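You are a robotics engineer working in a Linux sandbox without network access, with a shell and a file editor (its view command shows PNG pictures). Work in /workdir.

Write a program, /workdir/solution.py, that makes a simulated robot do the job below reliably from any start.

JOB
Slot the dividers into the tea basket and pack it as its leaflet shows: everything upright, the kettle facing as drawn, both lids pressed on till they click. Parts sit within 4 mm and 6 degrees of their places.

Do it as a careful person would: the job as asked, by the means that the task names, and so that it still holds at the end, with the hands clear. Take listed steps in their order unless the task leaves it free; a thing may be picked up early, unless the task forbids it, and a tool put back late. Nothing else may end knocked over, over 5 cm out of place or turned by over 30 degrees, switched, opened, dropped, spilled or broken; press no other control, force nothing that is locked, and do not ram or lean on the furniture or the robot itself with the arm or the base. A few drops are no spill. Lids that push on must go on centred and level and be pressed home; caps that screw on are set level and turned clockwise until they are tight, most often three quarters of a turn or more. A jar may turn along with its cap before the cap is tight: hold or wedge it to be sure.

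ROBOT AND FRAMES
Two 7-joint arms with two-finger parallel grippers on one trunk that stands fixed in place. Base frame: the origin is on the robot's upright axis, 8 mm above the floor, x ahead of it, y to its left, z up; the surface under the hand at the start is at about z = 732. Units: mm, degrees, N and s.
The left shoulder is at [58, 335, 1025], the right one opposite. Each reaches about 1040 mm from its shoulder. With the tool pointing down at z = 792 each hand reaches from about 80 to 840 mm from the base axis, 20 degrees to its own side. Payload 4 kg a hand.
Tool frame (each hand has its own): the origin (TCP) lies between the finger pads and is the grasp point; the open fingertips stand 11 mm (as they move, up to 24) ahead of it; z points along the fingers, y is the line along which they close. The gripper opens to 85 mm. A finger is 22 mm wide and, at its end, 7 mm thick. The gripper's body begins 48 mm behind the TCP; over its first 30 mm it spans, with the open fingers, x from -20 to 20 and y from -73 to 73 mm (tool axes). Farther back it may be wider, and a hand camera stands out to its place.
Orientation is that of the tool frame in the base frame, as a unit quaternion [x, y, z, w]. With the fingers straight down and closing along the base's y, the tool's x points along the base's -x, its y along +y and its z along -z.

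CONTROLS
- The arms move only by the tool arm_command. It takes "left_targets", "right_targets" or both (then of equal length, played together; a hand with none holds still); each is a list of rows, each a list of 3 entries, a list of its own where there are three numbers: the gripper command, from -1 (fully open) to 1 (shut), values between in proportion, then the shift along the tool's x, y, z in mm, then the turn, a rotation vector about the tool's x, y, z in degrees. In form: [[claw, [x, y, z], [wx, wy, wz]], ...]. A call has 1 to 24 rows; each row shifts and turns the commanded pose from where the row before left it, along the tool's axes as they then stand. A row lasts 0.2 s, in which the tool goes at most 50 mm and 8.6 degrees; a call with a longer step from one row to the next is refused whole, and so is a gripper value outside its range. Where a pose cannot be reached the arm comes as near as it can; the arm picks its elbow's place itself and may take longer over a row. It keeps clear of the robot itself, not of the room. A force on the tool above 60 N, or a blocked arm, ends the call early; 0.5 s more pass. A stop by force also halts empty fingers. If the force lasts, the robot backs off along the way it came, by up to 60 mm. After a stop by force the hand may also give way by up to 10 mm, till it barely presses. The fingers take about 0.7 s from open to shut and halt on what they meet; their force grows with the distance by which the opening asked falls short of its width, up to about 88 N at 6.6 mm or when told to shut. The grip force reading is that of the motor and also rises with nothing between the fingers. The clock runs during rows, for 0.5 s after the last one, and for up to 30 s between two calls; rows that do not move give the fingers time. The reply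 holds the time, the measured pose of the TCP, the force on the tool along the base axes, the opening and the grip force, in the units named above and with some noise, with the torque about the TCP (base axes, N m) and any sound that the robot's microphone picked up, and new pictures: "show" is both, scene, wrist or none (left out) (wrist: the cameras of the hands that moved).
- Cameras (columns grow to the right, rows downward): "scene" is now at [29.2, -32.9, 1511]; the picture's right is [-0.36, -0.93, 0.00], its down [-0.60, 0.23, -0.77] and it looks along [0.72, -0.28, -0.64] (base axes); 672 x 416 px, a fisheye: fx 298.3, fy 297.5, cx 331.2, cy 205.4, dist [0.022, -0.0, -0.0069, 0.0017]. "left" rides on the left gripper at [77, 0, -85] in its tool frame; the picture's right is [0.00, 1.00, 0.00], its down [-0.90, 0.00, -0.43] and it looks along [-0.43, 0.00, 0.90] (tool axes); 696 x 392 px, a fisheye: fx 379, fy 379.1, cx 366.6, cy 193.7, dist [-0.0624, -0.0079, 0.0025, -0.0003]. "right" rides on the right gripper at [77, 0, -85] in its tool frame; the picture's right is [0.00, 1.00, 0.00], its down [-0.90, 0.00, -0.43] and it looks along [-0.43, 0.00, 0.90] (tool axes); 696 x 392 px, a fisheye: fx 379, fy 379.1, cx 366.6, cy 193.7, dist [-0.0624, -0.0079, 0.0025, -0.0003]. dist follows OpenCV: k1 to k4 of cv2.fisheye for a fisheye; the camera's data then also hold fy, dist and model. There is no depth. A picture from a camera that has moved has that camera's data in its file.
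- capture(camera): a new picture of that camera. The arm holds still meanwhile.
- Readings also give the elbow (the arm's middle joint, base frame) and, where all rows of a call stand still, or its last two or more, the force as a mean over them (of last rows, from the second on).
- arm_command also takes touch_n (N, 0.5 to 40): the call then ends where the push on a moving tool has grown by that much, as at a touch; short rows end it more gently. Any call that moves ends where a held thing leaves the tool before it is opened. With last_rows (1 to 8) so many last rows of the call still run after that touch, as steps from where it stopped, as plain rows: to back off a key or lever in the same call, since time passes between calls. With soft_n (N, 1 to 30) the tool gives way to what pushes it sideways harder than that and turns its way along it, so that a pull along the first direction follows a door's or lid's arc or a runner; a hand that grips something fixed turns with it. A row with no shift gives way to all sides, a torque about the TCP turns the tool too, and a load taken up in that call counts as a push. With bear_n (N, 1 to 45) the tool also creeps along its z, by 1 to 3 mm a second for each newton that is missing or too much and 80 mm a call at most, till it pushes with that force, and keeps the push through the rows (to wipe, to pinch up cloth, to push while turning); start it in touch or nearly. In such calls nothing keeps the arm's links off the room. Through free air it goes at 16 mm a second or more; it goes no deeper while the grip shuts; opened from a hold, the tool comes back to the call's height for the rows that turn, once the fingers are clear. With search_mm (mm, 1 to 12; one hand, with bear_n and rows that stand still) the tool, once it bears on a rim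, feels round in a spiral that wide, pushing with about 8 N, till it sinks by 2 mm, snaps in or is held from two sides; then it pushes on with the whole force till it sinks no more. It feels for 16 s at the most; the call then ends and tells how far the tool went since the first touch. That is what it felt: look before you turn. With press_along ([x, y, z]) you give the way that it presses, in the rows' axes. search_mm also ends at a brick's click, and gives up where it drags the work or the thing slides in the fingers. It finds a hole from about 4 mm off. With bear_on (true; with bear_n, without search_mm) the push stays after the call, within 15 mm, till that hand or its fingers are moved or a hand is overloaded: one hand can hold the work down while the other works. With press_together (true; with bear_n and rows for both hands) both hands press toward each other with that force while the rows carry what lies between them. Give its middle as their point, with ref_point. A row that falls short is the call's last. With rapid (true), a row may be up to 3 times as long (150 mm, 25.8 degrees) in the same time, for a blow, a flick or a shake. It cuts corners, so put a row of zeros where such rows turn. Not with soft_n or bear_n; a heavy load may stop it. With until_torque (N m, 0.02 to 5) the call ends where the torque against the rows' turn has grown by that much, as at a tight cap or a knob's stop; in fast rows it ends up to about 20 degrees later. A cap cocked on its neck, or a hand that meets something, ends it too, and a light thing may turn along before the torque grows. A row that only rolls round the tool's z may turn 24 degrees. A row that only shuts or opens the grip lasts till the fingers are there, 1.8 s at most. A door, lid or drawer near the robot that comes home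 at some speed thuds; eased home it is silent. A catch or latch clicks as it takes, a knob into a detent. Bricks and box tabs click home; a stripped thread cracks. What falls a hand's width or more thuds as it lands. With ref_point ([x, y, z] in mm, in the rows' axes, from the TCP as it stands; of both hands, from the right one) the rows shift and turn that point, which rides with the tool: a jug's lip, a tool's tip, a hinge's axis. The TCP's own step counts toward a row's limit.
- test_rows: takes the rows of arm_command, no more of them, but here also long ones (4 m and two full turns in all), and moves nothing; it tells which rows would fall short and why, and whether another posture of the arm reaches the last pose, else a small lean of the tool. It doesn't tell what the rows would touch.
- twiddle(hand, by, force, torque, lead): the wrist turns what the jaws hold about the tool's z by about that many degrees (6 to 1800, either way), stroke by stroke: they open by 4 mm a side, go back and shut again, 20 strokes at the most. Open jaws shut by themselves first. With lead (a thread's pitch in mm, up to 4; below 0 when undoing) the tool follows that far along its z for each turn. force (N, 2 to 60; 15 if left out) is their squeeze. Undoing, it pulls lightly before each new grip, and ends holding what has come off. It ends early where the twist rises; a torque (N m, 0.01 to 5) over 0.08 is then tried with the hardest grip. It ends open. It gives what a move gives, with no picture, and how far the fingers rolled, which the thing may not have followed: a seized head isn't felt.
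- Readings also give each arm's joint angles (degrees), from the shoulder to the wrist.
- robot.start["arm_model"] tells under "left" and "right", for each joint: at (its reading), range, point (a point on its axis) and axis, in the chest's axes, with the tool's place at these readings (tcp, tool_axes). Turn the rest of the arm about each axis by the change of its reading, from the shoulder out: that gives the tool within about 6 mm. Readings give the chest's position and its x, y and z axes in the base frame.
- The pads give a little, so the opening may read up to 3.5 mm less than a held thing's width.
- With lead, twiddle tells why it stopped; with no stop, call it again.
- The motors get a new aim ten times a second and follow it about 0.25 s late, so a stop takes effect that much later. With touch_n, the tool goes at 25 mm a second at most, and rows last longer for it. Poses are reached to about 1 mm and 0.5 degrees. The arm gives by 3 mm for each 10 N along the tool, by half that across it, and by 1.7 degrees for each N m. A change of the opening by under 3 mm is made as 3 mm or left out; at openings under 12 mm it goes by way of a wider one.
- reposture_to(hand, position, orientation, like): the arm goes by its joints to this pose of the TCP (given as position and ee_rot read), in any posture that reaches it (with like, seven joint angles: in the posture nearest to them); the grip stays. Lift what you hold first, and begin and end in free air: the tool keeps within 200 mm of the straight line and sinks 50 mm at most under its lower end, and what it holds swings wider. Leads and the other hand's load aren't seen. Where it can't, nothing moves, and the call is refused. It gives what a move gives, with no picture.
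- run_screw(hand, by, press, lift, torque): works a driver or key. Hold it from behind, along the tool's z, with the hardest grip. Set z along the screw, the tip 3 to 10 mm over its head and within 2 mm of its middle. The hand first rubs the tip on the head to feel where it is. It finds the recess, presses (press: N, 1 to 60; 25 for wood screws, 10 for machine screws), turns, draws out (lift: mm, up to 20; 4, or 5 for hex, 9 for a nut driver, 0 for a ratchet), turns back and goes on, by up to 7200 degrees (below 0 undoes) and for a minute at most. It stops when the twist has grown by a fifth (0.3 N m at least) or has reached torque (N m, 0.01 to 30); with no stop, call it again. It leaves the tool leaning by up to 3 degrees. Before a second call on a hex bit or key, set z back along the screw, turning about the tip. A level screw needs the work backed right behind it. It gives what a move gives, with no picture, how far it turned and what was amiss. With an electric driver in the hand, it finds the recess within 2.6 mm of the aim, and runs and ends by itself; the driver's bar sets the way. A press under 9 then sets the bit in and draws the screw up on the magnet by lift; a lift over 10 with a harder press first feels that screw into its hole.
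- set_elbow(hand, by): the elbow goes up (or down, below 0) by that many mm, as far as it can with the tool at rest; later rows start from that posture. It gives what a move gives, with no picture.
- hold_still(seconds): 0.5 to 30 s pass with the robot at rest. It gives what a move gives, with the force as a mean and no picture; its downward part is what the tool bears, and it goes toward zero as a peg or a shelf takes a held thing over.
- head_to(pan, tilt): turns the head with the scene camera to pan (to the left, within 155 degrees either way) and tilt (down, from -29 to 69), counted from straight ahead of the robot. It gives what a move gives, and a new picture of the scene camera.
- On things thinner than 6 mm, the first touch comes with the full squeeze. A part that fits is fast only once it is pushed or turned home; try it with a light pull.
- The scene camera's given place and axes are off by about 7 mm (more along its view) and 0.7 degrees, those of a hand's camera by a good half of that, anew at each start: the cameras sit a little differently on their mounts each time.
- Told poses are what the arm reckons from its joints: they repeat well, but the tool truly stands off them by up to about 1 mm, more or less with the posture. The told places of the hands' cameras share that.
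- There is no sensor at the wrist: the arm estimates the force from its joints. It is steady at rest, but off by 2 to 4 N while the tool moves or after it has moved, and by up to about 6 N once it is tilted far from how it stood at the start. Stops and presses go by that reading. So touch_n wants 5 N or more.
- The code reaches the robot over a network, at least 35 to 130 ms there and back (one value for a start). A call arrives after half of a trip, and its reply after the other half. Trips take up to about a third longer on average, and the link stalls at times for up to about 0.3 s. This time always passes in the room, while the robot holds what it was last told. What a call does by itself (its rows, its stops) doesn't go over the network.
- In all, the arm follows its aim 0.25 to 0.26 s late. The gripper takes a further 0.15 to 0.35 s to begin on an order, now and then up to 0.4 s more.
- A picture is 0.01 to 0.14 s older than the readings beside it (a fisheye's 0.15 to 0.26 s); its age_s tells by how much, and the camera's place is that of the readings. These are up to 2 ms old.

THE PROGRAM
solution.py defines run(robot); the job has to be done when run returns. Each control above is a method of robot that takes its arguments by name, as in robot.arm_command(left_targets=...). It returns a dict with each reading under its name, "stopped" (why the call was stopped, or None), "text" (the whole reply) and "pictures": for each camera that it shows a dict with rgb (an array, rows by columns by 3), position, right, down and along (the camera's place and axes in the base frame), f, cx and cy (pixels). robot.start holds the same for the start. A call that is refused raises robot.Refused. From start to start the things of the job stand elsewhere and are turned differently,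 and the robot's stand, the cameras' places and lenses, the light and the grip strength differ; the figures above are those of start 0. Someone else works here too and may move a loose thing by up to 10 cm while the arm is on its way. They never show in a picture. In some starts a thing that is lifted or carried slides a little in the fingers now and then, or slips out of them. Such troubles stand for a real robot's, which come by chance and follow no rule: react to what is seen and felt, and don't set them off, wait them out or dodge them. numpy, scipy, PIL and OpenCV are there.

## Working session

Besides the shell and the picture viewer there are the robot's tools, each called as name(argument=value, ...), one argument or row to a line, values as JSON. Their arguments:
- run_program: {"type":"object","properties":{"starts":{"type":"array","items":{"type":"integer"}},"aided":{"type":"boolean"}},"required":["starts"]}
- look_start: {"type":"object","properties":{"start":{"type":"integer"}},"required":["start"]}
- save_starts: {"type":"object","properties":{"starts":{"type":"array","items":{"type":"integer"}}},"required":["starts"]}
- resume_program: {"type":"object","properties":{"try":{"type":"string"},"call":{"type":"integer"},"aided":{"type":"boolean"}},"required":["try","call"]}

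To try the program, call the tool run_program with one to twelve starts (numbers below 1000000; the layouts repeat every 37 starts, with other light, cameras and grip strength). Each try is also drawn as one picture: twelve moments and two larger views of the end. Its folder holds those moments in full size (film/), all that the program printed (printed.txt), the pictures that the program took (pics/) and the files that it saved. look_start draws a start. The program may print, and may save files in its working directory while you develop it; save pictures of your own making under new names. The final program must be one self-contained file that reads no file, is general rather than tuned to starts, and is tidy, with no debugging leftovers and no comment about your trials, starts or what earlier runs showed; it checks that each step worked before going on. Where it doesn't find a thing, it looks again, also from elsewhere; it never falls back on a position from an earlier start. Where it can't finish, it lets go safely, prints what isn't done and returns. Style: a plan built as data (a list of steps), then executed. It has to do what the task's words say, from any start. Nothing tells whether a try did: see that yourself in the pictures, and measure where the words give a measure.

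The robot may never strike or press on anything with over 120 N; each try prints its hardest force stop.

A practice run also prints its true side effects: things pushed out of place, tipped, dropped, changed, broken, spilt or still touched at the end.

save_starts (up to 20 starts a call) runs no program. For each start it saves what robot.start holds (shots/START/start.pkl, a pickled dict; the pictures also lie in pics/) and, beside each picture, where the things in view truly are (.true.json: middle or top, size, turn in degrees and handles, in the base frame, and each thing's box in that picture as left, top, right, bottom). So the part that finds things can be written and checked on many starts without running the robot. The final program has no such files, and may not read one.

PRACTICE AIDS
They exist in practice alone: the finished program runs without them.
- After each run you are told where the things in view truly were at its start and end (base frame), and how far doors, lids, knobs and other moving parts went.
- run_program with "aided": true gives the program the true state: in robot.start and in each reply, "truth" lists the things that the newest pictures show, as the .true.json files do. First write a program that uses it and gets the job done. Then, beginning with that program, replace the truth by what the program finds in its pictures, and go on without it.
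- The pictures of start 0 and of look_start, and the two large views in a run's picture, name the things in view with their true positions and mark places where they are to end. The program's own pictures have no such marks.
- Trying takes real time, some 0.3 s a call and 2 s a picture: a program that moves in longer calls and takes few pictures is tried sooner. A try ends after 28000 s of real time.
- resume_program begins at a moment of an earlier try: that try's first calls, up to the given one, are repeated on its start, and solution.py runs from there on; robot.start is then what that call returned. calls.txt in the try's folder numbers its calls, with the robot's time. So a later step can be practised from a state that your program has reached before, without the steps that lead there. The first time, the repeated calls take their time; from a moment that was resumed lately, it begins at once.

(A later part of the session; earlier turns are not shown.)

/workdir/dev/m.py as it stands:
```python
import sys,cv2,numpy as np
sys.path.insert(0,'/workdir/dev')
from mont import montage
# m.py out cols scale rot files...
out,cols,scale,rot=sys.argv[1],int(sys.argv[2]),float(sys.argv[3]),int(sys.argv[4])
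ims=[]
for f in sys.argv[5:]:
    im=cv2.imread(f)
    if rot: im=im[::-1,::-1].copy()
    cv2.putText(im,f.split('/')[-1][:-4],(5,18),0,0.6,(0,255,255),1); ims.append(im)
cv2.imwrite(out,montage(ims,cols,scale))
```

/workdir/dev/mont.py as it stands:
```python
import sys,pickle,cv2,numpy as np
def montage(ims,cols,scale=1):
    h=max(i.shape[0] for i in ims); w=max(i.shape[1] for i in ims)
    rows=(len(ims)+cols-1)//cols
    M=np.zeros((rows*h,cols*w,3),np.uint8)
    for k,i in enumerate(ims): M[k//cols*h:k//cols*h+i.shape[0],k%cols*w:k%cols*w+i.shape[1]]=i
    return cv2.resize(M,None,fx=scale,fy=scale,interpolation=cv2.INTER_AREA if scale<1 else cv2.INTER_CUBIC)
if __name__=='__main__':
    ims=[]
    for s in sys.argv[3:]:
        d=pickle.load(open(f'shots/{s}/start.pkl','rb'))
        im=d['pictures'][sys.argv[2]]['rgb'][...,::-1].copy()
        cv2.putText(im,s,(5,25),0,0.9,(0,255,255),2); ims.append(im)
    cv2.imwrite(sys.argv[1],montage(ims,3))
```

```bash
cd /workdir
cat > dev/rect.py <<'E'
import numpy as np,cv2,pickle,sys
sys.path.insert(0,'/workdir/dev')
from mont import montage
def proj(p,X):
    Y=(X-p['position'])@np.array([p['right'],p['down'],p['along']]).T
    r=np.hypot(Y[...,0],Y[...,1])+1e-9; th=np.arctan2(r,Y[...,2]); k=p['dist']; t2=th*th
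    d=th*(1+t2*(k[0]+t2*(k[1]+t2*(k[2]+t2*k[3]))))/r
    return np.stack([p['cx']+p['f']*Y[...,0]*d,p['cy']+p['fy']*Y[...,1]*d],-1)
def rect(p,O,U,V,us,vs):
    X=O+us[None,:,None]*U+vs[:,None,None]*V
    uv=proj(p,X).astype(np.float32)
    return cv2.remap(p['rgb'][...,::-1].copy(),uv[...,0],uv[...,1],cv2.INTER_CUBIC)
if __name__=='__main__':
    import json,glob
    ims=[]
    for s in (0,3,8,10,15,23,30,31,33,14,17,28):
        st=pickle.load(open(f'shots/{s}/start.pkl','rb'))
        T=[t for f in glob.glob(f'shots/{s}/pics/*true.json') for t in json.load(open(f))['things']]
        k=[t for t in T if 'packing' in t['name']][0]; a=np.radians(k['yaw'])
        U=np.array([np.cos(a),np.sin(a),0]);V=np.array([-np.sin(a),np.cos(a),0])
        im=rect(st['pictures']['right'],np.array(k['centre'])-[0,0,5],U,V,np.arange(200,700,1.25),np.arange(350,-350,-1.25))
        for u in (430,550,600): cv2.line(im,(int((u-200)/1.25),0),(int((u-200)/1.25),600),(0,255,255),1)
        for v in (-160,-250,160,200,250): cv2.line(im,(0,int((350-v)/1.25)),(600,int((350-v)/1.25)),(0,255,255),1)
        cv2.putText(im,str(s),(5,25),0,.9,(0,0,255),2); ims.append(im)
    cv2.imwrite('v/a.png',montage(ims,4))
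E
python3 dev/rect.py
```

```text
(no output)
```

View /workdir/v/a.png

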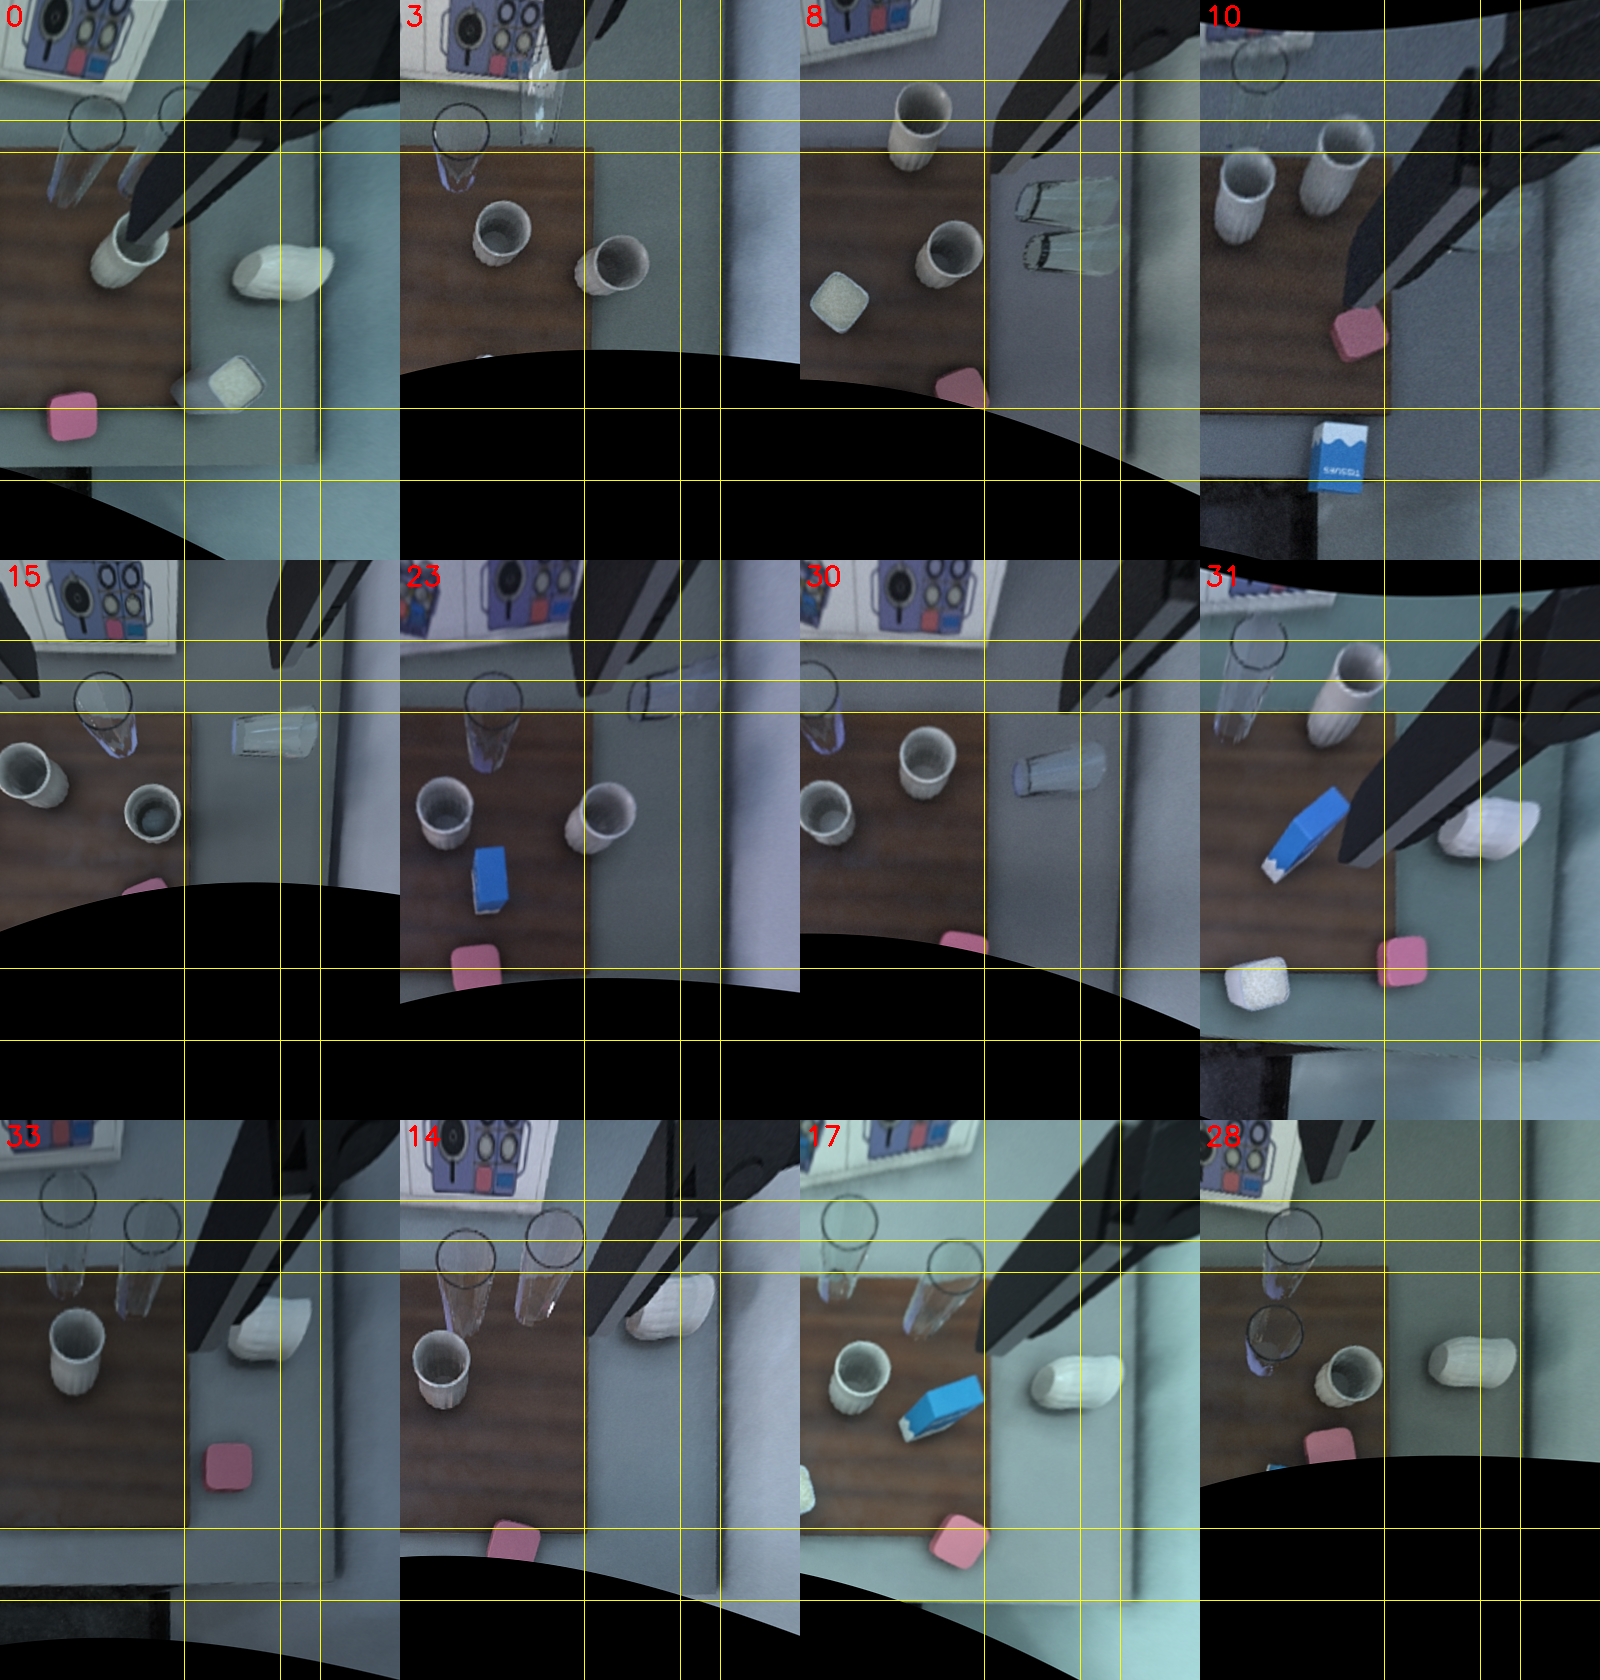

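```bash
cd /workdir
mkdir -p dev/src; cat > dev/src/00_head.py <<'E'
"""Pack the tea basket as its leaflet shows.

The parts are found by fitting edge models to the hand cameras' pictures. Each part is then
moved by a planned grasp; one that has fallen over is first stood up on the board. Lengths
are in mm, angles in degrees, and poses are 4x4 matrices in the base frame unless noted.
"""
import itertools
from collections import namedtuple

import cv2
import numpy as np
from scipy.spatial import ConvexHull
from scipy.spatial.transform import Rotation


class Trouble(Exception):
    """A step went wrong in a way that another attempt may mend."""


E
cat > dev/src/10_geom.py <<'E'
# ---------------------------------------------------------------- poses

def shift(x=0.0, y=0.0, z=0.0):
    pose = np.eye(4)
    pose[:3, 3] = x, y, z
    return pose


def turn(x=0.0, y=0.0, z=0.0):
    """The pose that turns by this rotation vector."""
    pose = np.eye(4)
    pose[:3, :3] = cv2.Rodrigues(np.radians([x, y, z]))[0]
    return pose


def inv(pose):
    return np.linalg.inv(pose)


def apply(pose, points):
    return points @ pose[:3, :3].T + pose[:3, 3]


def unit(vectors):
    return vectors / (np.linalg.norm(vectors, axis=-1, keepdims=True) + 1e-12)


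def rotation_vector(matrix):
    return Rotation.from_matrix(matrix[..., :3, :3]).as_rotvec(degrees=True)


def difference(a, b):
    """Distance and angle between two poses."""
    return np.linalg.norm(a[:3, 3] - b[:3, 3]), np.linalg.norm(rotation_vector(inv(a) @ b))


def heading(pose):
    return np.degrees(np.arctan2(pose[1, 0], pose[0, 0]))


def tilt(pose):
    return np.degrees(np.arccos(np.clip(pose[2, 2], -1, 1)))


def at_height(pose, z):
    return shift(z=z - pose[2, 3]) @ pose


def nudged(pose, twist, pivot):
    """The pose turned about the pivot by twist[3:] and shifted by twist[:3]."""
    return shift(*(pivot + twist[:3])) @ turn(*twist[3:]) @ shift(*-pivot) @ pose


def between(a, b, step=40.0, angle=8.0, spin=0):
    """Poses on the straight way from a (left out) to b.

    The turn about the vertical is made evenly and apart from the rest, so that an upright
    load stays upright; spin adds whole turns to it.
    """
    x, y, z, w = Rotation.from_matrix(b[:3, :3] @ a[:3, :3].T).as_quat()
    yaw = (np.degrees(2 * np.arctan2(z, w)) + 180) % 360 - 180 + 360 * spin
    lean = rotation_vector(turn(z=-yaw)[:3, :3] @ b[:3, :3] @ a[:3, :3].T)
    way = b[:3, 3] - a[:3, 3]
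    count = max(np.linalg.norm(way) / step, np.hypot(yaw, np.linalg.norm(lean)) / angle, 1)
    share = np.linspace(0, 1, int(np.ceil(count)) + 1)[1:, None]
    turns = (Rotation.from_rotvec(share * [0, 0, yaw], degrees=True)
             * Rotation.from_rotvec(share * lean, degrees=True))
    poses = np.tile(np.eye(4), (len(share), 1, 1))
    poses[:, :3, :3] = turns.as_matrix() @ a[:3, :3]
    poses[:, :3, 3] = a[:3, 3] + share * way
    return poses


E
cat > dev/src/40_arm.py <<'E'
# ---------------------------------------------------------------- kinematics

class Arm:
    """One arm's kinematics, for batches of postures."""

    def __init__(self, model, chest):
        self.zero = np.array(model["at"])
        self.limits = np.array(model["range"])
        self.axes = unit(np.array(model["axis"]) @ chest[:3, :3].T)
        self.points = apply(chest, np.array(model["point"]))
        tool = shift(*model["tcp"])
        tool[:3, :3] = Rotation.from_matrix(np.transpose(model["tool_axes"])).as_matrix()
        self.tool = chest @ tool
        self.cross = np.array([np.cross(np.eye(3), axis) for axis in self.axes])
        tool, points, axes = (a[0] for a in self.forward(np.zeros((1, 7))))
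        self.signs = np.sign(axes[np.arange(7), [2, 1, 2, 1, 2, 1, 2]])
        self.upright = tool[:3, :3]
        self.shoulder = points[1]
        self.upper, self.fore, self.hand = np.diff([*points[1::2, 2], tool[2, 3]])

    def forward(self, angles):
        """The tool's pose, and a point and the direction of each joint's axis."""
        change = np.radians(angles - self.zero)[..., None, None]
        turns = np.eye(3) + np.sin(change) * self.cross + (1 - np.cos(change)) * (self.cross @ self.cross)
        pose = np.tile(np.eye(4), (len(angles), 1, 1))
        points, axes = np.empty((2, len(angles), 7, 3))
        for j, (point, axis) in enumerate(zip(self.points, self.axes)):
            points[:, j] = pose[:, :3, :3] @ point + pose[:, :3, 3]
            axes[:, j] = pose[:, :3, :3] @ axis
            pose[:, :3, :3] = pose[:, :3, :3] @ turns[:, j]
            pose[:, :3, 3] = points[:, j] - pose[:, :3, :3] @ point
        return pose @ self.tool, points, axes

    def approach(self, angles, goal, rounds=2):
        """Postures that reach the goal by the least joint motion, and their misses."""
        for _ in range(rounds):
            tool, points, axes = self.forward(angles)
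            error = np.hstack([(goal[:3, 3] - tool[:, :3, 3]) / 500,
                               np.radians(rotation_vector(goal @ inv(tool)))])
            jacobian = np.concatenate([np.cross(axes, tool[:, None, :3, 3] - points) / 500, axes], 2)
            gram = jacobian.transpose(0, 2, 1) @ jacobian + 1e-4 * np.eye(6)
            step = (jacobian @ np.linalg.solve(gram, error[..., None]))[..., 0]
            angles = angles + np.degrees(np.clip(step, -0.5, 0.5))
        return angles, 500 * np.linalg.norm(error, axis=1)

    def postures(self, goal, swivels=(0, -12, 12, -25, 25, -40, 40)):
        """Postures for a pose, with the elbow swung by these angles from its highest place."""
        reach = goal[:3, 3] - self.hand * goal[:3, 2] - self.shoulder
        length = np.linalg.norm(reach)
        if not abs(self.upper - self.fore) < length < self.upper + self.fore:
            return np.empty((0, 7))
        along = reach / length
        side = unit(np.cross([0, 0, 1], along))
        swivel = np.radians(swivels)[:, None]
        out = np.cos(swivel) * np.cross(along, side) + np.sin(swivel) * side
        ahead = (self.upper ** 2 - self.fore ** 2 + length ** 2) / (2 * length)
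        upper = unit(ahead * along + np.sqrt(self.upper ** 2 - ahead ** 2) * out)
        fore = unit(reach - self.upper * upper)
        hinge = np.cross(out, along)
        shoulder = euler(np.stack([np.cross(hinge, upper), hinge, upper], 2))
        elbow = np.degrees(np.arccos(np.sum(upper * fore, 1)))[:, None]
        wrist = euler(np.stack([np.cross(hinge, fore), hinge, fore], 1) @ goal[:3, :3] @ self.upright.T)
        angles = np.hstack([shoulder, elbow, wrist])
        flipped = angles * [1, 1, 1, 1, 1, -1, 1] + [0, 0, 0, 0, 180, 0, 180]
        angles = np.where(np.abs(angles[:, 4:5]) > 100, flipped, angles) * self.signs
        angles, miss = self.approach((angles + 180) % 360 - 180, goal, 5)
        return angles[miss < 2]

    def slack(self, angles):
        """Degrees that remain before the tightest joint enters its margin."""
        margin = np.array([15, 10, 20, 4, 20, 4, 14])
        room = np.minimum(angles - self.limits[:, 0], self.limits[:, 1] - angles) - margin
        return np.minimum(room.min(-1), angles[..., 3] - 16)


def euler(matrices):
    """Z-Y-Z angles, the middle one positive."""
    m = matrices
    return np.degrees(np.stack([np.arctan2(m[:, 1, 2], m[:, 0, 2]), np.arccos(np.clip(m[:, 2, 2], -1, 1)),
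                                np.arctan2(m[:, 2, 1], -m[:, 2, 0])], 1))


E
cat > dev/t_arm.py <<'E'
import pickle,time
exec(''.join(open('dev/src/'+f).read() for f in ('00_head.py','10_geom.py','40_arm.py')))
np.set_printoptions(linewidth=200,suppress=True,precision=1)
for s in (7,15):
  st=pickle.load(open(f'shots/{s}/start.pkl','rb'))
  for h in ('left','right'):
    a=Arm(st['arm_model'][h],shift(*st['chest position']))
    print(a.signs,a.upper,a.fore,a.hand,a.shoulder,st[h+'_joint angles'])
    t=time.time(); q=a.postures(shift(450,-100,950)@turn(z=-60 if h=='right' else 60)@turn(y=180),(0,-25,25)); print(q,time.time()-t)
E
python3 dev/t_arm.py; python3 - <<'E'
import pickle,os
for s in sorted(map(int,os.listdir('/workdir/shots'))):
    try: st=pickle.load(open(f'/workdir/shots/{s}/start.pkl','rb'))
    except: continue
    print(s,[int(v) for v in st['left_position']+st['right_position']],[int(v) for v in st['left_joint angles'][::2]+st['right_joint angles'][::2]],end=' ; ')
E
```

```text
[-1.  1.  1.  1.  1.  1.  1.] 420.73579034713975 314.3031965480277 309.5000297922477 [  59.9  335.4 1024.8] [-1.1, 28.1, -33.1, 76.8, 15.2, 79.5, 148.4]
[[ 47.6  41.2  -0.   63.9   0.   74.9  72.3]
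 [ 63.8  43.5  33.9  64.9 -23.1  77.9  87.4]
 [ 32.4  45.4 -33.6  63.   23.7  77.9  57.3]] 0.002024412155151367
[ 1.  1. -1.  1. -1.  1. -1.] 420.7778139334191 314.4486259579496 309.4999436508124 [  59.9 -335.3 1024.8] [-20.3, 35.0, -61.8, 83.6, 30.9, 79.8, 137.4]
[[ 30.4  24.6   0.1  93.4  -0.   62.   89.7]
 [  0.9  32.2 -46.1  92.2  24.8  66.3  67.2]
 [ 61.4  29.5  47.1  94.6 -23.2  66.2 111.6]] 0.0015575885772705078
[-1.  1.  1.  1.  1.  1.  1.] 420.79056384344744 314.30133478272523 309.5003601756216 [  60.   335.3 1024.9] [27.5, 20.8, -24.0, 84.9, 8.5, 76.1, 127.9]
[[ 47.6  41.2  -0.   64.    0.   74.9  72.3]
 [ 63.8  43.5  33.9  64.9 -23.1  77.9  87.4]
 [ 32.4  45.4 -33.6  63.1  23.7  77.9  57.3]] 0.0016794204711914062
[ 1.  1. -1.  1. -1.  1. -1.] 420.80958922203945 314.4163622788135 309.5000469496201 [  59.9 -335.4 1024.9] [-5.9, 29.9, 37.9, 79.6, -18.4, 76.7, -135.7]
[[ 30.4  24.6   0.1  93.4  -0.   62.   89.7]
 [  0.9  32.2 -46.1  92.2  24.8  66.3  67.2]
 [ 61.4  29.5  47.1  94.6 -23.2  66.2 111.6]] 0.0013279914855957031
0 [420, 187, 1083, 513, -179, 1029] [-27, -73, 23, 133, -7, -42, 19, 144] ; 1 [403, 218, 1091, 497, -218, 1059] [-39, -83, 24, 135, -21, -61, 27, 141] ; 2 [449, 97, 1103, 469, -274, 1028] [16, -21, 7, 142, -39, -83, 38, 134] ; 3 [447, 104, 1072, 498, -217, 1060] [13, -24, 8, 142, -16, -50, 20, 147] ; 4 [437, 144, 1078, 435, -146, 1071] [5, -29, 8, 145, -1, -39, 12, 142] ; 5 [427, 168, 1079, 513, -176, 1034] [-4, -37, 9, 146, -6, -42, 20, 144] ; 6 [510, 187, 1012, 500, -212, 1018] [-7, -40, 19, 146, -21, -62, 30, 138] ; 7 [515, 172, 1032, 503, -206, 1010] [-1, -33, 15, 148, -20, -61, 30, 137] ; 8 [498, 215, 1057, 506, -197, 1013] [-14, -45, 18, 149, -11, -44, 20, 145] ; 9 [414, 198, 1089, 486, -243, 1041] [-31, -75, 23, 135, -28, -65, 28, 142] ;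 10 [490, 233, 1013, 419, -189, 1075] [-20, -51, 22, 146, -10, -40, 9, 148] ; 11 [375, -27, 1058, 449, -436, 1054] [48, 0, 0, 131, 32, 68, -20, -142] ; 12 [435, 146, 1055, 437, -142, 1091] [1, -34, 10, 144, 1, -35, 10, 143] ; 13 [519, 158, 997, 408, -210, 1090] [-3, -39, 20, 142, -15, -42, 7, 153] ; 14 [495, 224, 1038, 503, -205, 1002] [-16, -46, 19, 149, -13, -45, 21, 145] ; 15 [375, 21, 1035, 494, -567, 1003] [27, -24, 8, 127, -5, 37, -18, -135] ; 16 [523, 148, 999, 423, -180, 1103] [0, -35, 18, 143, -8, -41, 9, 148] ; 17 [487, 240, 1037, 444, -118, 1078] [-9, -31, 11, 158, 9, -28, 9, 142] ; 19 [439, 135, 1104, 456, -294, 1048] [9, -25, 7, 146, -44, -84, 35, 138] ; 20 [498, 216, 1017, 410, -208, 1101] [-15, -47, 20, 146, -32, -72, 19, 140] ; 21 [528, 336, 995, 536, -88, 1012] [37, 65, -31, -150, 12, -28, 15, 141] ; 22 [514, 175, 996, 483, -249, 1015] [-9, -48, 25, 140, -30, -68, 31, 139] ; 23 [437, 141, 1088, 408, -211, 1082] [0, -37, 11, 142, -28, -62, 14, 146] ; 24 [440, 132, 1086, 433, -154, 1054] [4, -32, 10, 143, -7, -45, 14, 140] ; 25 [499, 213, 1012, 484, -247, 1051] [-14, -46, 20, 146, -29, -66, 27, 143] ; 26 [413, 201, 1085, 511, -182, 1017] [-11, -38, 7, 152, -8, -44, 21, 143] ; 27 [498, 216, 988, 505, -200, 1053] [-20, -58, 29, 138, -14, -51, 22, 144] ; 28 [428, 167, 1075, 491, -231, 1055] [3, -26, 6, 149, -24, -62, 26, 143] ; 29 [504, 202, 1042, 479, -258, 1024] [-12, -46, 20, 146, -32, -69, 30, 140] ; 30 [534, 99, 1013, 488, -315, 1059] [9, -31, 17, 141, -40, -73, 31, 148] ; 31 [406, 214, 1093, 440, -129, 1084] [-37, -86, 27, 131, 8, -28, 8, 144] ; 32 [515, 172, 987, 485, -245, 1043] [-8, -47, 25, 139, -28, -65, 28, 142] ; 33 [543, 312, 1000, 422, -182, 1072] [-30, -58, 32, 151, -18, -55, 15, 142] ; 34 [483, 249, 1052, 510, -187, 1027] [-23, -52, 19, 150,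 -8, -42, 19, 145] ; 35 [431, 157, 1080, 534, -327, 1006] [0, -34, 9, 146, -38, -78, 44, 142] ; 36 [492, 229, 1041, 516, -170, 1042] [-26, -67, 30, 139, -5, -42, 19, 144] ; 55 [521, 153, 1014, 476, -261, 1047] [0, -35, 17, 144, -33, -70, 29, 142] ; 
```

```bash
cd /workdir; cat > dev/x_geo.py <<'E'
import pickle
def run(robot):
    st=robot.start; arms={h:Arm(st['arm_model'][h],shift(*st['chest position'])) for h in ('left','right')}
    log=[]; claw={'left':-1,'right':-1}
    CAM=shift(77,0,-85)@turn(y=-25.46)
    def go(h,T,name=None):
        q=arms[h].postures(T); q=q[arms[h].slack(q)>-8]
        if not len(q): print('no',name); return None
        r=robot.reposture_to(hand=h,position=T[:3,3].tolist(),orientation=Rotation.from_matrix(T[:3,:3]).as_quat().tolist(),like=q[0].tolist())
        r=robot.arm_command(**{h+'_targets':[[claw[h],[0,0,0],[0,0,0]]]})
        return r
    def snap(h,name,r):
        p=robot.capture(camera=h)['pictures'][h]
        log.append((name,h,p,{k:v for k,v in r.items() if k not in('truth','pictures')})); cv2.imwrite(name+'.png',p['rgb'][::-1,::-1,::-1])
    def look(h,t,d,yaw,pitch,name):
        T=shift(*t)@turn(z=yaw)@turn(y=180-pitch)@shift(z=-d)@inv(CAM)
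        if T[2,3]<890: print('low',name,T[2,3])
        r=go(h,T,name)
        if r: snap(h,name,r)
        return r
    go('left',shift(300,400,1050)@turn(z=60)@turn(y=180))
    go('right',shift(500,-150,1020)@turn(y=180))
    look('right',[835,-235,790],170,0,60,'leafA')
    look('right',[835,-235,790],215,0,58,'leafB')
    look('right',[835,-200,790],260,-15,58,'leafC')
    go('right',shift(500,-100,1020)@turn(y=180))
    for i,(t,d,yaw,pitch) in enumerate([([550,13,790],260,0,20),([550,-30,790],240,-90,25),([550,13,790],250,-180,25),([560,13,790],260,-45,45),([500,-50,790],200,-180,40),([550,-90,790],190,-90,30),([620,-30,790],190,0,30)]):
        r=look('right',t,d,yaw,pitch,'b%d'%i)
    r=look('right',[550,13,760],215,-20,25,'f-1')
    for c in (-.5,0,.5,1):
        r=robot.arm_command(right_targets=[[c,[0,0,0],[0,0,0]]]); r=robot.hold_still(seconds=0.5); snap('right','f%g'%c,r)
    go('right',shift(500,-100,1020)@turn(y=180))
    for nm,t in dict(cup=[525,-227,790],glass=[625,-265,800],tub=[449,-237,790],plid=[392,-391,770],tis=[389,-153,800]).items():
        for j,(yaw,pitch) in enumerate([(0,45),(-90,50),(-170,30)]):
            look('right',t,250 if pitch>40 else 230,yaw,pitch,nm+str(j))
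    r=go('right',shift(450,-100,1000)@turn(z=0)@turn(y=180))
    go('left',shift(400,300,1050)@turn(z=-20)@turn(y=180))
    for j,(yaw,c) in enumerate([(0,-1),(-90,-1),(-90,0.5)]):
        claw['right']=c
        r=go('right',shift(450,-100,1000)@turn(z=yaw)@turn(y=180))
        look('left',[450,-100,1060],330,-65,85,'hand%d'%j)
    claw['right']=-1
    go('left',shift(400,300,1050)@turn(z=-20)@turn(y=180))
    go('right',shift(300,-350,1050)@turn(z=-30)@turn(y=180))
    for j,(t,d,yaw,pitch) in enumerate([([560,256,830],260,0,20),([560,256,830],260,90,60),([560,256,830],250,180,30),([560,256,820],260,270,55),([560,256,820],270,30,60)]):
        go('left',shift(500,280,1050)@turn(z=yaw)@turn(y=180))
        look('left',t,d,yaw,pitch,'k%d'%j)
    for j,(t,d,yaw,pitch) in enumerate([([515,390,790],240,270,50),([515,390,790],240,180,25),([515,390,790],240,90,35),([515,390,790],240,0,25),([365,247,770],230,0,55),([365,247,770],230,90,60),([365,247,770],210,180,25)]):
        go('left',shift(450,320,1050)@turn(z=yaw)@turn(y=180))
        look('left',t,d,yaw,pitch,'d%d'%j)
    pickle.dump(log,open('log.pkl','wb'))
E
cat dev/src/{00,10,40}*.py dev/x_geo.py > solution.py
```

```text
(no output)
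```

run_program(
  starts=[7],
  aided=true,
)

```text
start 7: the program crashed; ended at 140 s after 81 calls; force stops 0; side effects: none; picture: runs/007_start7/film.png
truly, at the start (base frame, mm): purple tea basket middle [550.0, 13.0, 779.0], turned -90.0 degrees; short yellow divider middle [515.0, 441.0, 778.0], turned 0.0 degrees; notched blue divider middle [515.0, 407.0, 778.0], turned 0.0 degrees; short yellow divider middle [515.0, 373.0, 778.0], turned 0.0 degrees; plain white divider middle [515.0, 339.0, 778.0], turned 0.0 degrees; small travel kettle middle [574.0, 256.0, 811.0], turned -90.0 degrees; small tea glass middle [625.0, -227.0, 793.0], turned 90.0 degrees; small fluted cup middle [525.0, -227.0, 783.0], turned 90.0 degrees; small tea glass middle [621.0, -306.0, 793.0], turned -155.0 degrees; small fluted cup middle [568.0, -399.0, 783.0], turned -178.0 degrees; square sugar tub middle [449.0, -237.0, 780.0], turned 104.0 degrees; blue tissue pack middle [389.0, -153.0, 790.0], turned -132.0 degrees; black kettle lid middle [365.0, 247.0, 766.0], turned -62.0 degrees; pink tub lid middle [392.0, -391.0, 757.0], turned -45.0 degrees; wooden packing board middle [515.0, 28.0, 745.0], turned -90.0 degrees; divider stand middle [515.0, 390.0, 759.0], turned -90.0 degrees
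truly, at the end (base frame, mm): purple tea basket middle [550.0, 13.0, 779.0], turned -90.0 degrees; short yellow divider middle [515.0, 441.0, 778.0], turned 0.0 degrees; notched blue divider middle [515.0, 407.0, 778.0], turned 0.0 degrees; short yellow divider middle [515.0, 373.0, 778.0], turned 0.0 degrees; plain white divider middle [515.0, 339.0, 778.0], turned 0.0 degrees; small travel kettle middle [574.0, 256.0, 811.0], turned -90.0 degrees; small tea glass middle [625.0, -227.0, 793.0], turned 90.0 degrees; small fluted cup middle [525.0, -227.0, 783.0], turned 90.0 degrees; small tea glass middle [621.0, -306.0, 793.0], turned -155.0 degrees; small fluted cup middle [568.0, -399.0, 783.0], turned -178.0 degrees; square sugar tub middle [449.0, -237.0, 780.0], turned 104.0 degrees; blue tissue pack middle [389.0, -153.0, 790.0], turned -132.0 degrees; black kettle lid middle [365.0, 247.0, 766.0], turned -62.0 degrees; pink tub lid middle [392.0, -391.0, 757.0], turned -45.0 degrees; wooden packing board middle [515.0, 28.0, 745.0], turned -90.0 degrees; divider stand middle [515.0, 390.0, 759.0], turned -90.0 degrees
low leafA 848.6404737129321
low leafB 873.6936676103978
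low b4 880.2625165839338
low b5 875.9064691811134
low b6 875.9064691811134
low f-1 869.2407246427208
Traceback (most recent call last):
  File "solution.py", line 209, in run
    look('right',t,250 if pitch>40 else 230,yaw,pitch,nm+str(j))
    ~~~~^^^^^^^^^^^^^^^^^^^^^^^^^^^^^^^^^^^^^^^^^^^^^^^^^^^^^^^^
  File "solution.py", line 192, in look
    r=go(h,T,name)
  File "solution.py", line 183, in go
    r=robot.reposture_to(hand=h,position=T[:3,3].tolist(),orientation=Rotation.from_matrix(T[:3,:3]).as_quat().tolist(),like=q[0].tolist())
Refused: it found no way there; nothing moved
```

```bash
cd /workdir
cat > dev/src/45_hand.py <<'E'
# ---------------------------------------------------------------- motion

class Hand:
    """One arm with its gripper and camera: moves it and reads it."""

    def __init__(self, robot, name, room):
        start = robot.start
        chest = shift(*start["chest position"])
        chest[:3, :3] = np.transpose(start["chest axes"])
        self.robot, self.name, self.room = robot, name, room
        self.side = 1 if name == "left" else -1
        self.arm = Arm(start["arm_model"][name], chest)
        self.claw = -1.0
        self.read(start)

    def read(self, reply):
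        self.pose = shift(*reply[self.name + "_position"])
        self.pose[:3, :3] = Rotation.from_quat(reply[self.name + "_ee_rot"]).as_matrix()
        self.angles = np.array(reply[self.name + "_joint angles"])
        self.gap = reply[self.name + "_finger_gap"]
        self.squeeze = reply[self.name + "_finger_force"]
        self.force = np.array(reply[self.name + "_wrist_force"])
        return reply

    def rows(self, rows, **options):
        return self.read(self.robot.arm_command(**{self.name + "_targets": rows}, **options))

    def play(self, path, rest=0, **options):
        """Go through closely spaced poses; returns why the arm stopped early, if it did."""
        steps = inv(np.array([self.pose, *path[:-1]])) @ np.array(path)
        rows = [[self.claw, step[:3, 3].tolist(), rotation_vector(step).tolist()] for step in steps]
        rows += [[self.claw, [0, 0, 0], [0, 0, 0]]] * rest
        for first in range(0, len(rows), 24):
            stopped = self.rows(rows[first:first + 24], **options)["stopped"]
            if stopped:
                return stopped
        return None

    def rest(self):
        self.rows([[self.claw, [0, 0, 0], [0, 0, 0]]])

    def set_gap(self, gap):
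        self.claw = float(np.clip(1 - gap / 42.5, -1, 1))
        self.rest()

    def margin(self, angles):
        """Above zero where a posture keeps off the joints' ends, the room and the other arm."""
        return np.minimum(self.arm.slack(angles), self.room.arm_room(self, angles) / 4)

    def trace(self, angles, path):
        """How each posture would follow the path: all postures on the way, and how far it gets."""
        track, going = [], np.ones(len(angles), bool)
        reached = np.zeros(len(angles), int)
        least = np.minimum(self.margin(angles), 1) - 1
        for pose in path:
            moved, miss = self.arm.approach(angles, pose, 3)
            going &= (miss < 3) & (np.abs(moved - angles).max(1) < 28) & (self.margin(moved) >= least)
            if not going.any():
                break
            reached += going
            angles = moved
            track.append(angles)
        return track, reached

    def legs(self, angles, pose, path):
        """Split a path into legs, each begun in a posture that can follow it; None if there is none."""
        legs = []
        while len(path):
            others = self.arm.postures(pose)
            others = others[(np.abs(others - angles).max(1) < 100) & (self.margin(others) > 0)]
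            starts = np.vstack([angles, others])
            track, reached = self.trace(starts, path)
            best = int(np.argmax(reached))
            count = reached[best]
            if count == 0 or len(legs) > 3:
                return None
            legs.append((starts[best] if best else None, path[:count]))
            angles, pose, path = track[count - 1][best], path[count - 1], path[count:]
        return legs

    def swing_elbow(self, angles):
        quaternion = Rotation.from_matrix(self.pose[:3, :3]).as_quat()
        self.read(self.robot.reposture_to(hand=self.name, position=self.pose[:3, 3].tolist(),
                                          orientation=quaternion.tolist(), like=angles.tolist()))

    def travel(self, goal):
        for spin in (0, 1, -1):
            legs = self.legs(self.angles, self.pose, between(self.pose, goal, 45, 8, spin))
            if legs:
                break
        else:
            raise Trouble("no way")
        for posture, path in legs:
            if posture is not None:
                self.swing_elbow(posture)
            stopped = self.play(path)
            if stopped:
                raise Trouble(stopped)


E
cat > dev/x_geo.py <<'E'
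import pickle
class Stub:
    def arm_room(self,hand,q): return hand.arm.forward(q)[1][:,3,1]+460
def run(robot):
    H={h:Hand(robot,h,Stub()) for h in ('left','right')}
    log=[]
    CAM=shift(77,0,-85)@turn(y=-25.46)
    def go(h,T,name=None):
        try:
            if min(H[h].pose[2,3],T[2,3])<930:
                H[h].travel(at_height(H[h].pose,max(930,H[h].pose[2,3]))); H[h].travel(at_height(T,max(930,T[2,3])))
            H[h].travel(T); H[h].rest(); return True
        except Exception as e: print('no',name,e); return False
    def snap(h,name):
        p=robot.capture(camera=h)['pictures'][h]
        log.append((name,h,p,H[h].pose,H[h].gap)); cv2.imwrite(name+'.png',p['rgb'][::-1,::-1,::-1])
    def look(h,t,d,yaw,pitch,name):
        T=shift(*t)@turn(z=yaw)@turn(y=180-pitch)@shift(z=-d)@inv(CAM)
        if go(h,T,name): snap(h,name)
    go('left',shift(300,400,1050)@turn(z=60)@turn(y=180))
    go('right',shift(500,-150,1020)@turn(y=180))
    look('right',[835,-235,800],215,0,58,'leafB')
    look('right',[835,-200,790],260,-15,58,'leafC')
    go('right',shift(500,-100,1020)@turn(y=180))
    for i,(t,d,yaw,pitch) in enumerate([([550,13,790],260,0,20),([550,-30,790],240,-90,25),([550,13,790],250,-180,25),([560,13,790],260,-45,45),([500,-50,790],200,-180,40),([550,-90,790],190,-90,30),([620,-30,790],190,0,30)]):
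        look('right',t,d,yaw,pitch,'b%d'%i)
    look('right',[550,13,760],215,-20,25,'f85')
    for c in (60,40,20,0):
        H['right'].set_gap(c); H['right'].rest(); snap('right','f%g'%c)
    H['right'].set_gap(85)
    for j,(yaw,pitch) in enumerate([(0,45),(-90,50),(-170,30)]):
        for nm,t in dict(cup=[525,-227,790],glass=[625,-265,800],tub=[449,-237,790],plid=[392,-391,770],tis=[389,-153,800]).items():
            look('right',t,250 if pitch>40 else 230,yaw,pitch,nm+str(j))
    go('right',shift(450,-100,1000)@turn(z=0)@turn(y=180))
    go('left',shift(400,300,1050)@turn(z=-20)@turn(y=180))
    for j,(yaw,c) in enumerate([(0,85),(-90,85),(-90,20)]):
        H['right'].set_gap(c)
        go('right',shift(450,-100,1000)@turn(z=yaw)@turn(y=180))
        if j==0: look('left',[450,-100,1060],330,-65,85,'hand%d'%j)
        else: snap('left','hand%d'%j)
        log.append(('rightpose',H['right'].pose,H['right'].gap))
    go('left',shift(400,300,1050)@turn(z=-20)@turn(y=180))
    go('right',shift(300,-350,1050)@turn(z=-30)@turn(y=180))
    for j,(t,d,yaw,pitch) in enumerate([([560,256,830],260,0,20),([560,256,820],270,30,60),([560,256,830],260,90,60),([560,256,830],250,180,30),([560,256,820],260,270,45)]):
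        look('left',t,d,yaw,pitch,'k%d'%j)
    for j,(t,d,yaw,pitch) in enumerate([([515,390,790],240,270,50),([515,390,790],240,180,25),([515,390,790],240,90,35),([515,390,790],240,0,25),([365,247,770],230,0,55),([365,247,770],230,90,60),([365,247,770],210,180,25)]):
        look('left',t,d,yaw,pitch,'d%d'%j)
    pickle.dump(log,open('log.pkl','wb'))
E
cat dev/src/{00,10,40,45}*.py dev/x_geo.py > solution.py
```

```text
(no output)
```

run_program(
  starts=[7],
  aided=true,
)

```text
start 7: the program ran to its end; ended at 242 s after 222 calls; force stops 0; side effects: none; picture: runs/008_start7/film.png
truly, at the start (base frame, mm): purple tea basket middle [550.0, 13.0, 779.0], turned -90.0 degrees; short yellow divider middle [515.0, 441.0, 778.0], turned 0.0 degrees; notched blue divider middle [515.0, 407.0, 778.0], turned 0.0 degrees; short yellow divider middle [515.0, 373.0, 778.0], turned 0.0 degrees; plain white divider middle [515.0, 339.0, 778.0], turned 0.0 degrees; small travel kettle middle [574.0, 256.0, 811.0], turned -90.0 degrees; small tea glass middle [625.0, -227.0, 793.0], turned 90.0 degrees; small fluted cup middle [525.0, -227.0, 783.0], turned 90.0 degrees; small tea glass middle [621.0, -306.0, 793.0], turned -155.0 degrees; small fluted cup middle [568.0, -399.0, 783.0], turned -178.0 degrees; square sugar tub middle [449.0, -237.0, 780.0], turned 104.0 degrees; blue tissue pack middle [389.0, -153.0, 790.0], turned -132.0 degrees; black kettle lid middle [365.0, 247.0, 766.0], turned -62.0 degrees; pink tub lid middle [392.0, -391.0, 757.0], turned -45.0 degrees; wooden packing board middle [515.0, 28.0, 745.0], turned -90.0 degrees; divider stand middle [515.0, 390.0, 759.0], turned -90.0 degrees
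truly, at the end (base frame, mm): purple tea basket middle [503.0, 20.0, 779.0], turned -90.0 degrees; short yellow divider middle [515.0, 441.0, 778.0], turned 0.0 degrees; notched blue divider middle [515.0, 407.0, 778.0], turned 0.0 degrees; short yellow divider middle [515.0, 373.0, 778.0], turned 0.0 degrees; plain white divider middle [515.0, 339.0, 778.0], turned 0.0 degrees; small travel kettle middle [574.0, 256.0, 811.0], turned -90.0 degrees; small tea glass middle [625.0, -227.0, 793.0], turned 90.0 degrees; small fluted cup middle [525.0, -227.0, 783.0], turned 90.0 degrees; small tea glass middle [621.0, -306.0, 793.0], turned -155.0 degrees; small fluted cup middle [568.0, -399.0, 783.0], turned -178.0 degrees; square sugar tub middle [449.0, -237.0, 780.0], turned 104.0 degrees; blue tissue pack middle [389.0, -153.0, 790.0], turned -132.0 degrees; black kettle lid middle [365.0, 247.0, 766.0], turned -62.0 degrees; pink tub lid middle [392.0, -391.0, 757.0], turned -45.0 degrees; divider stand middle [515.0, 390.0, 759.0], turned -90.0 degrees; wooden packing board middle [515.0, 28.0, 745.0], turned -90.0 degrees
no plid0 no way
no d4 no way
```

```bash
cd /workdir; R=runs/008_start7; python3 dev/m.py v/a.png 3 0.95 0 $R/b[0-6].png $R/f{20,0}.png $R/hand?.png $R/k{1,2,4}.png
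```

```text
(no output)
```

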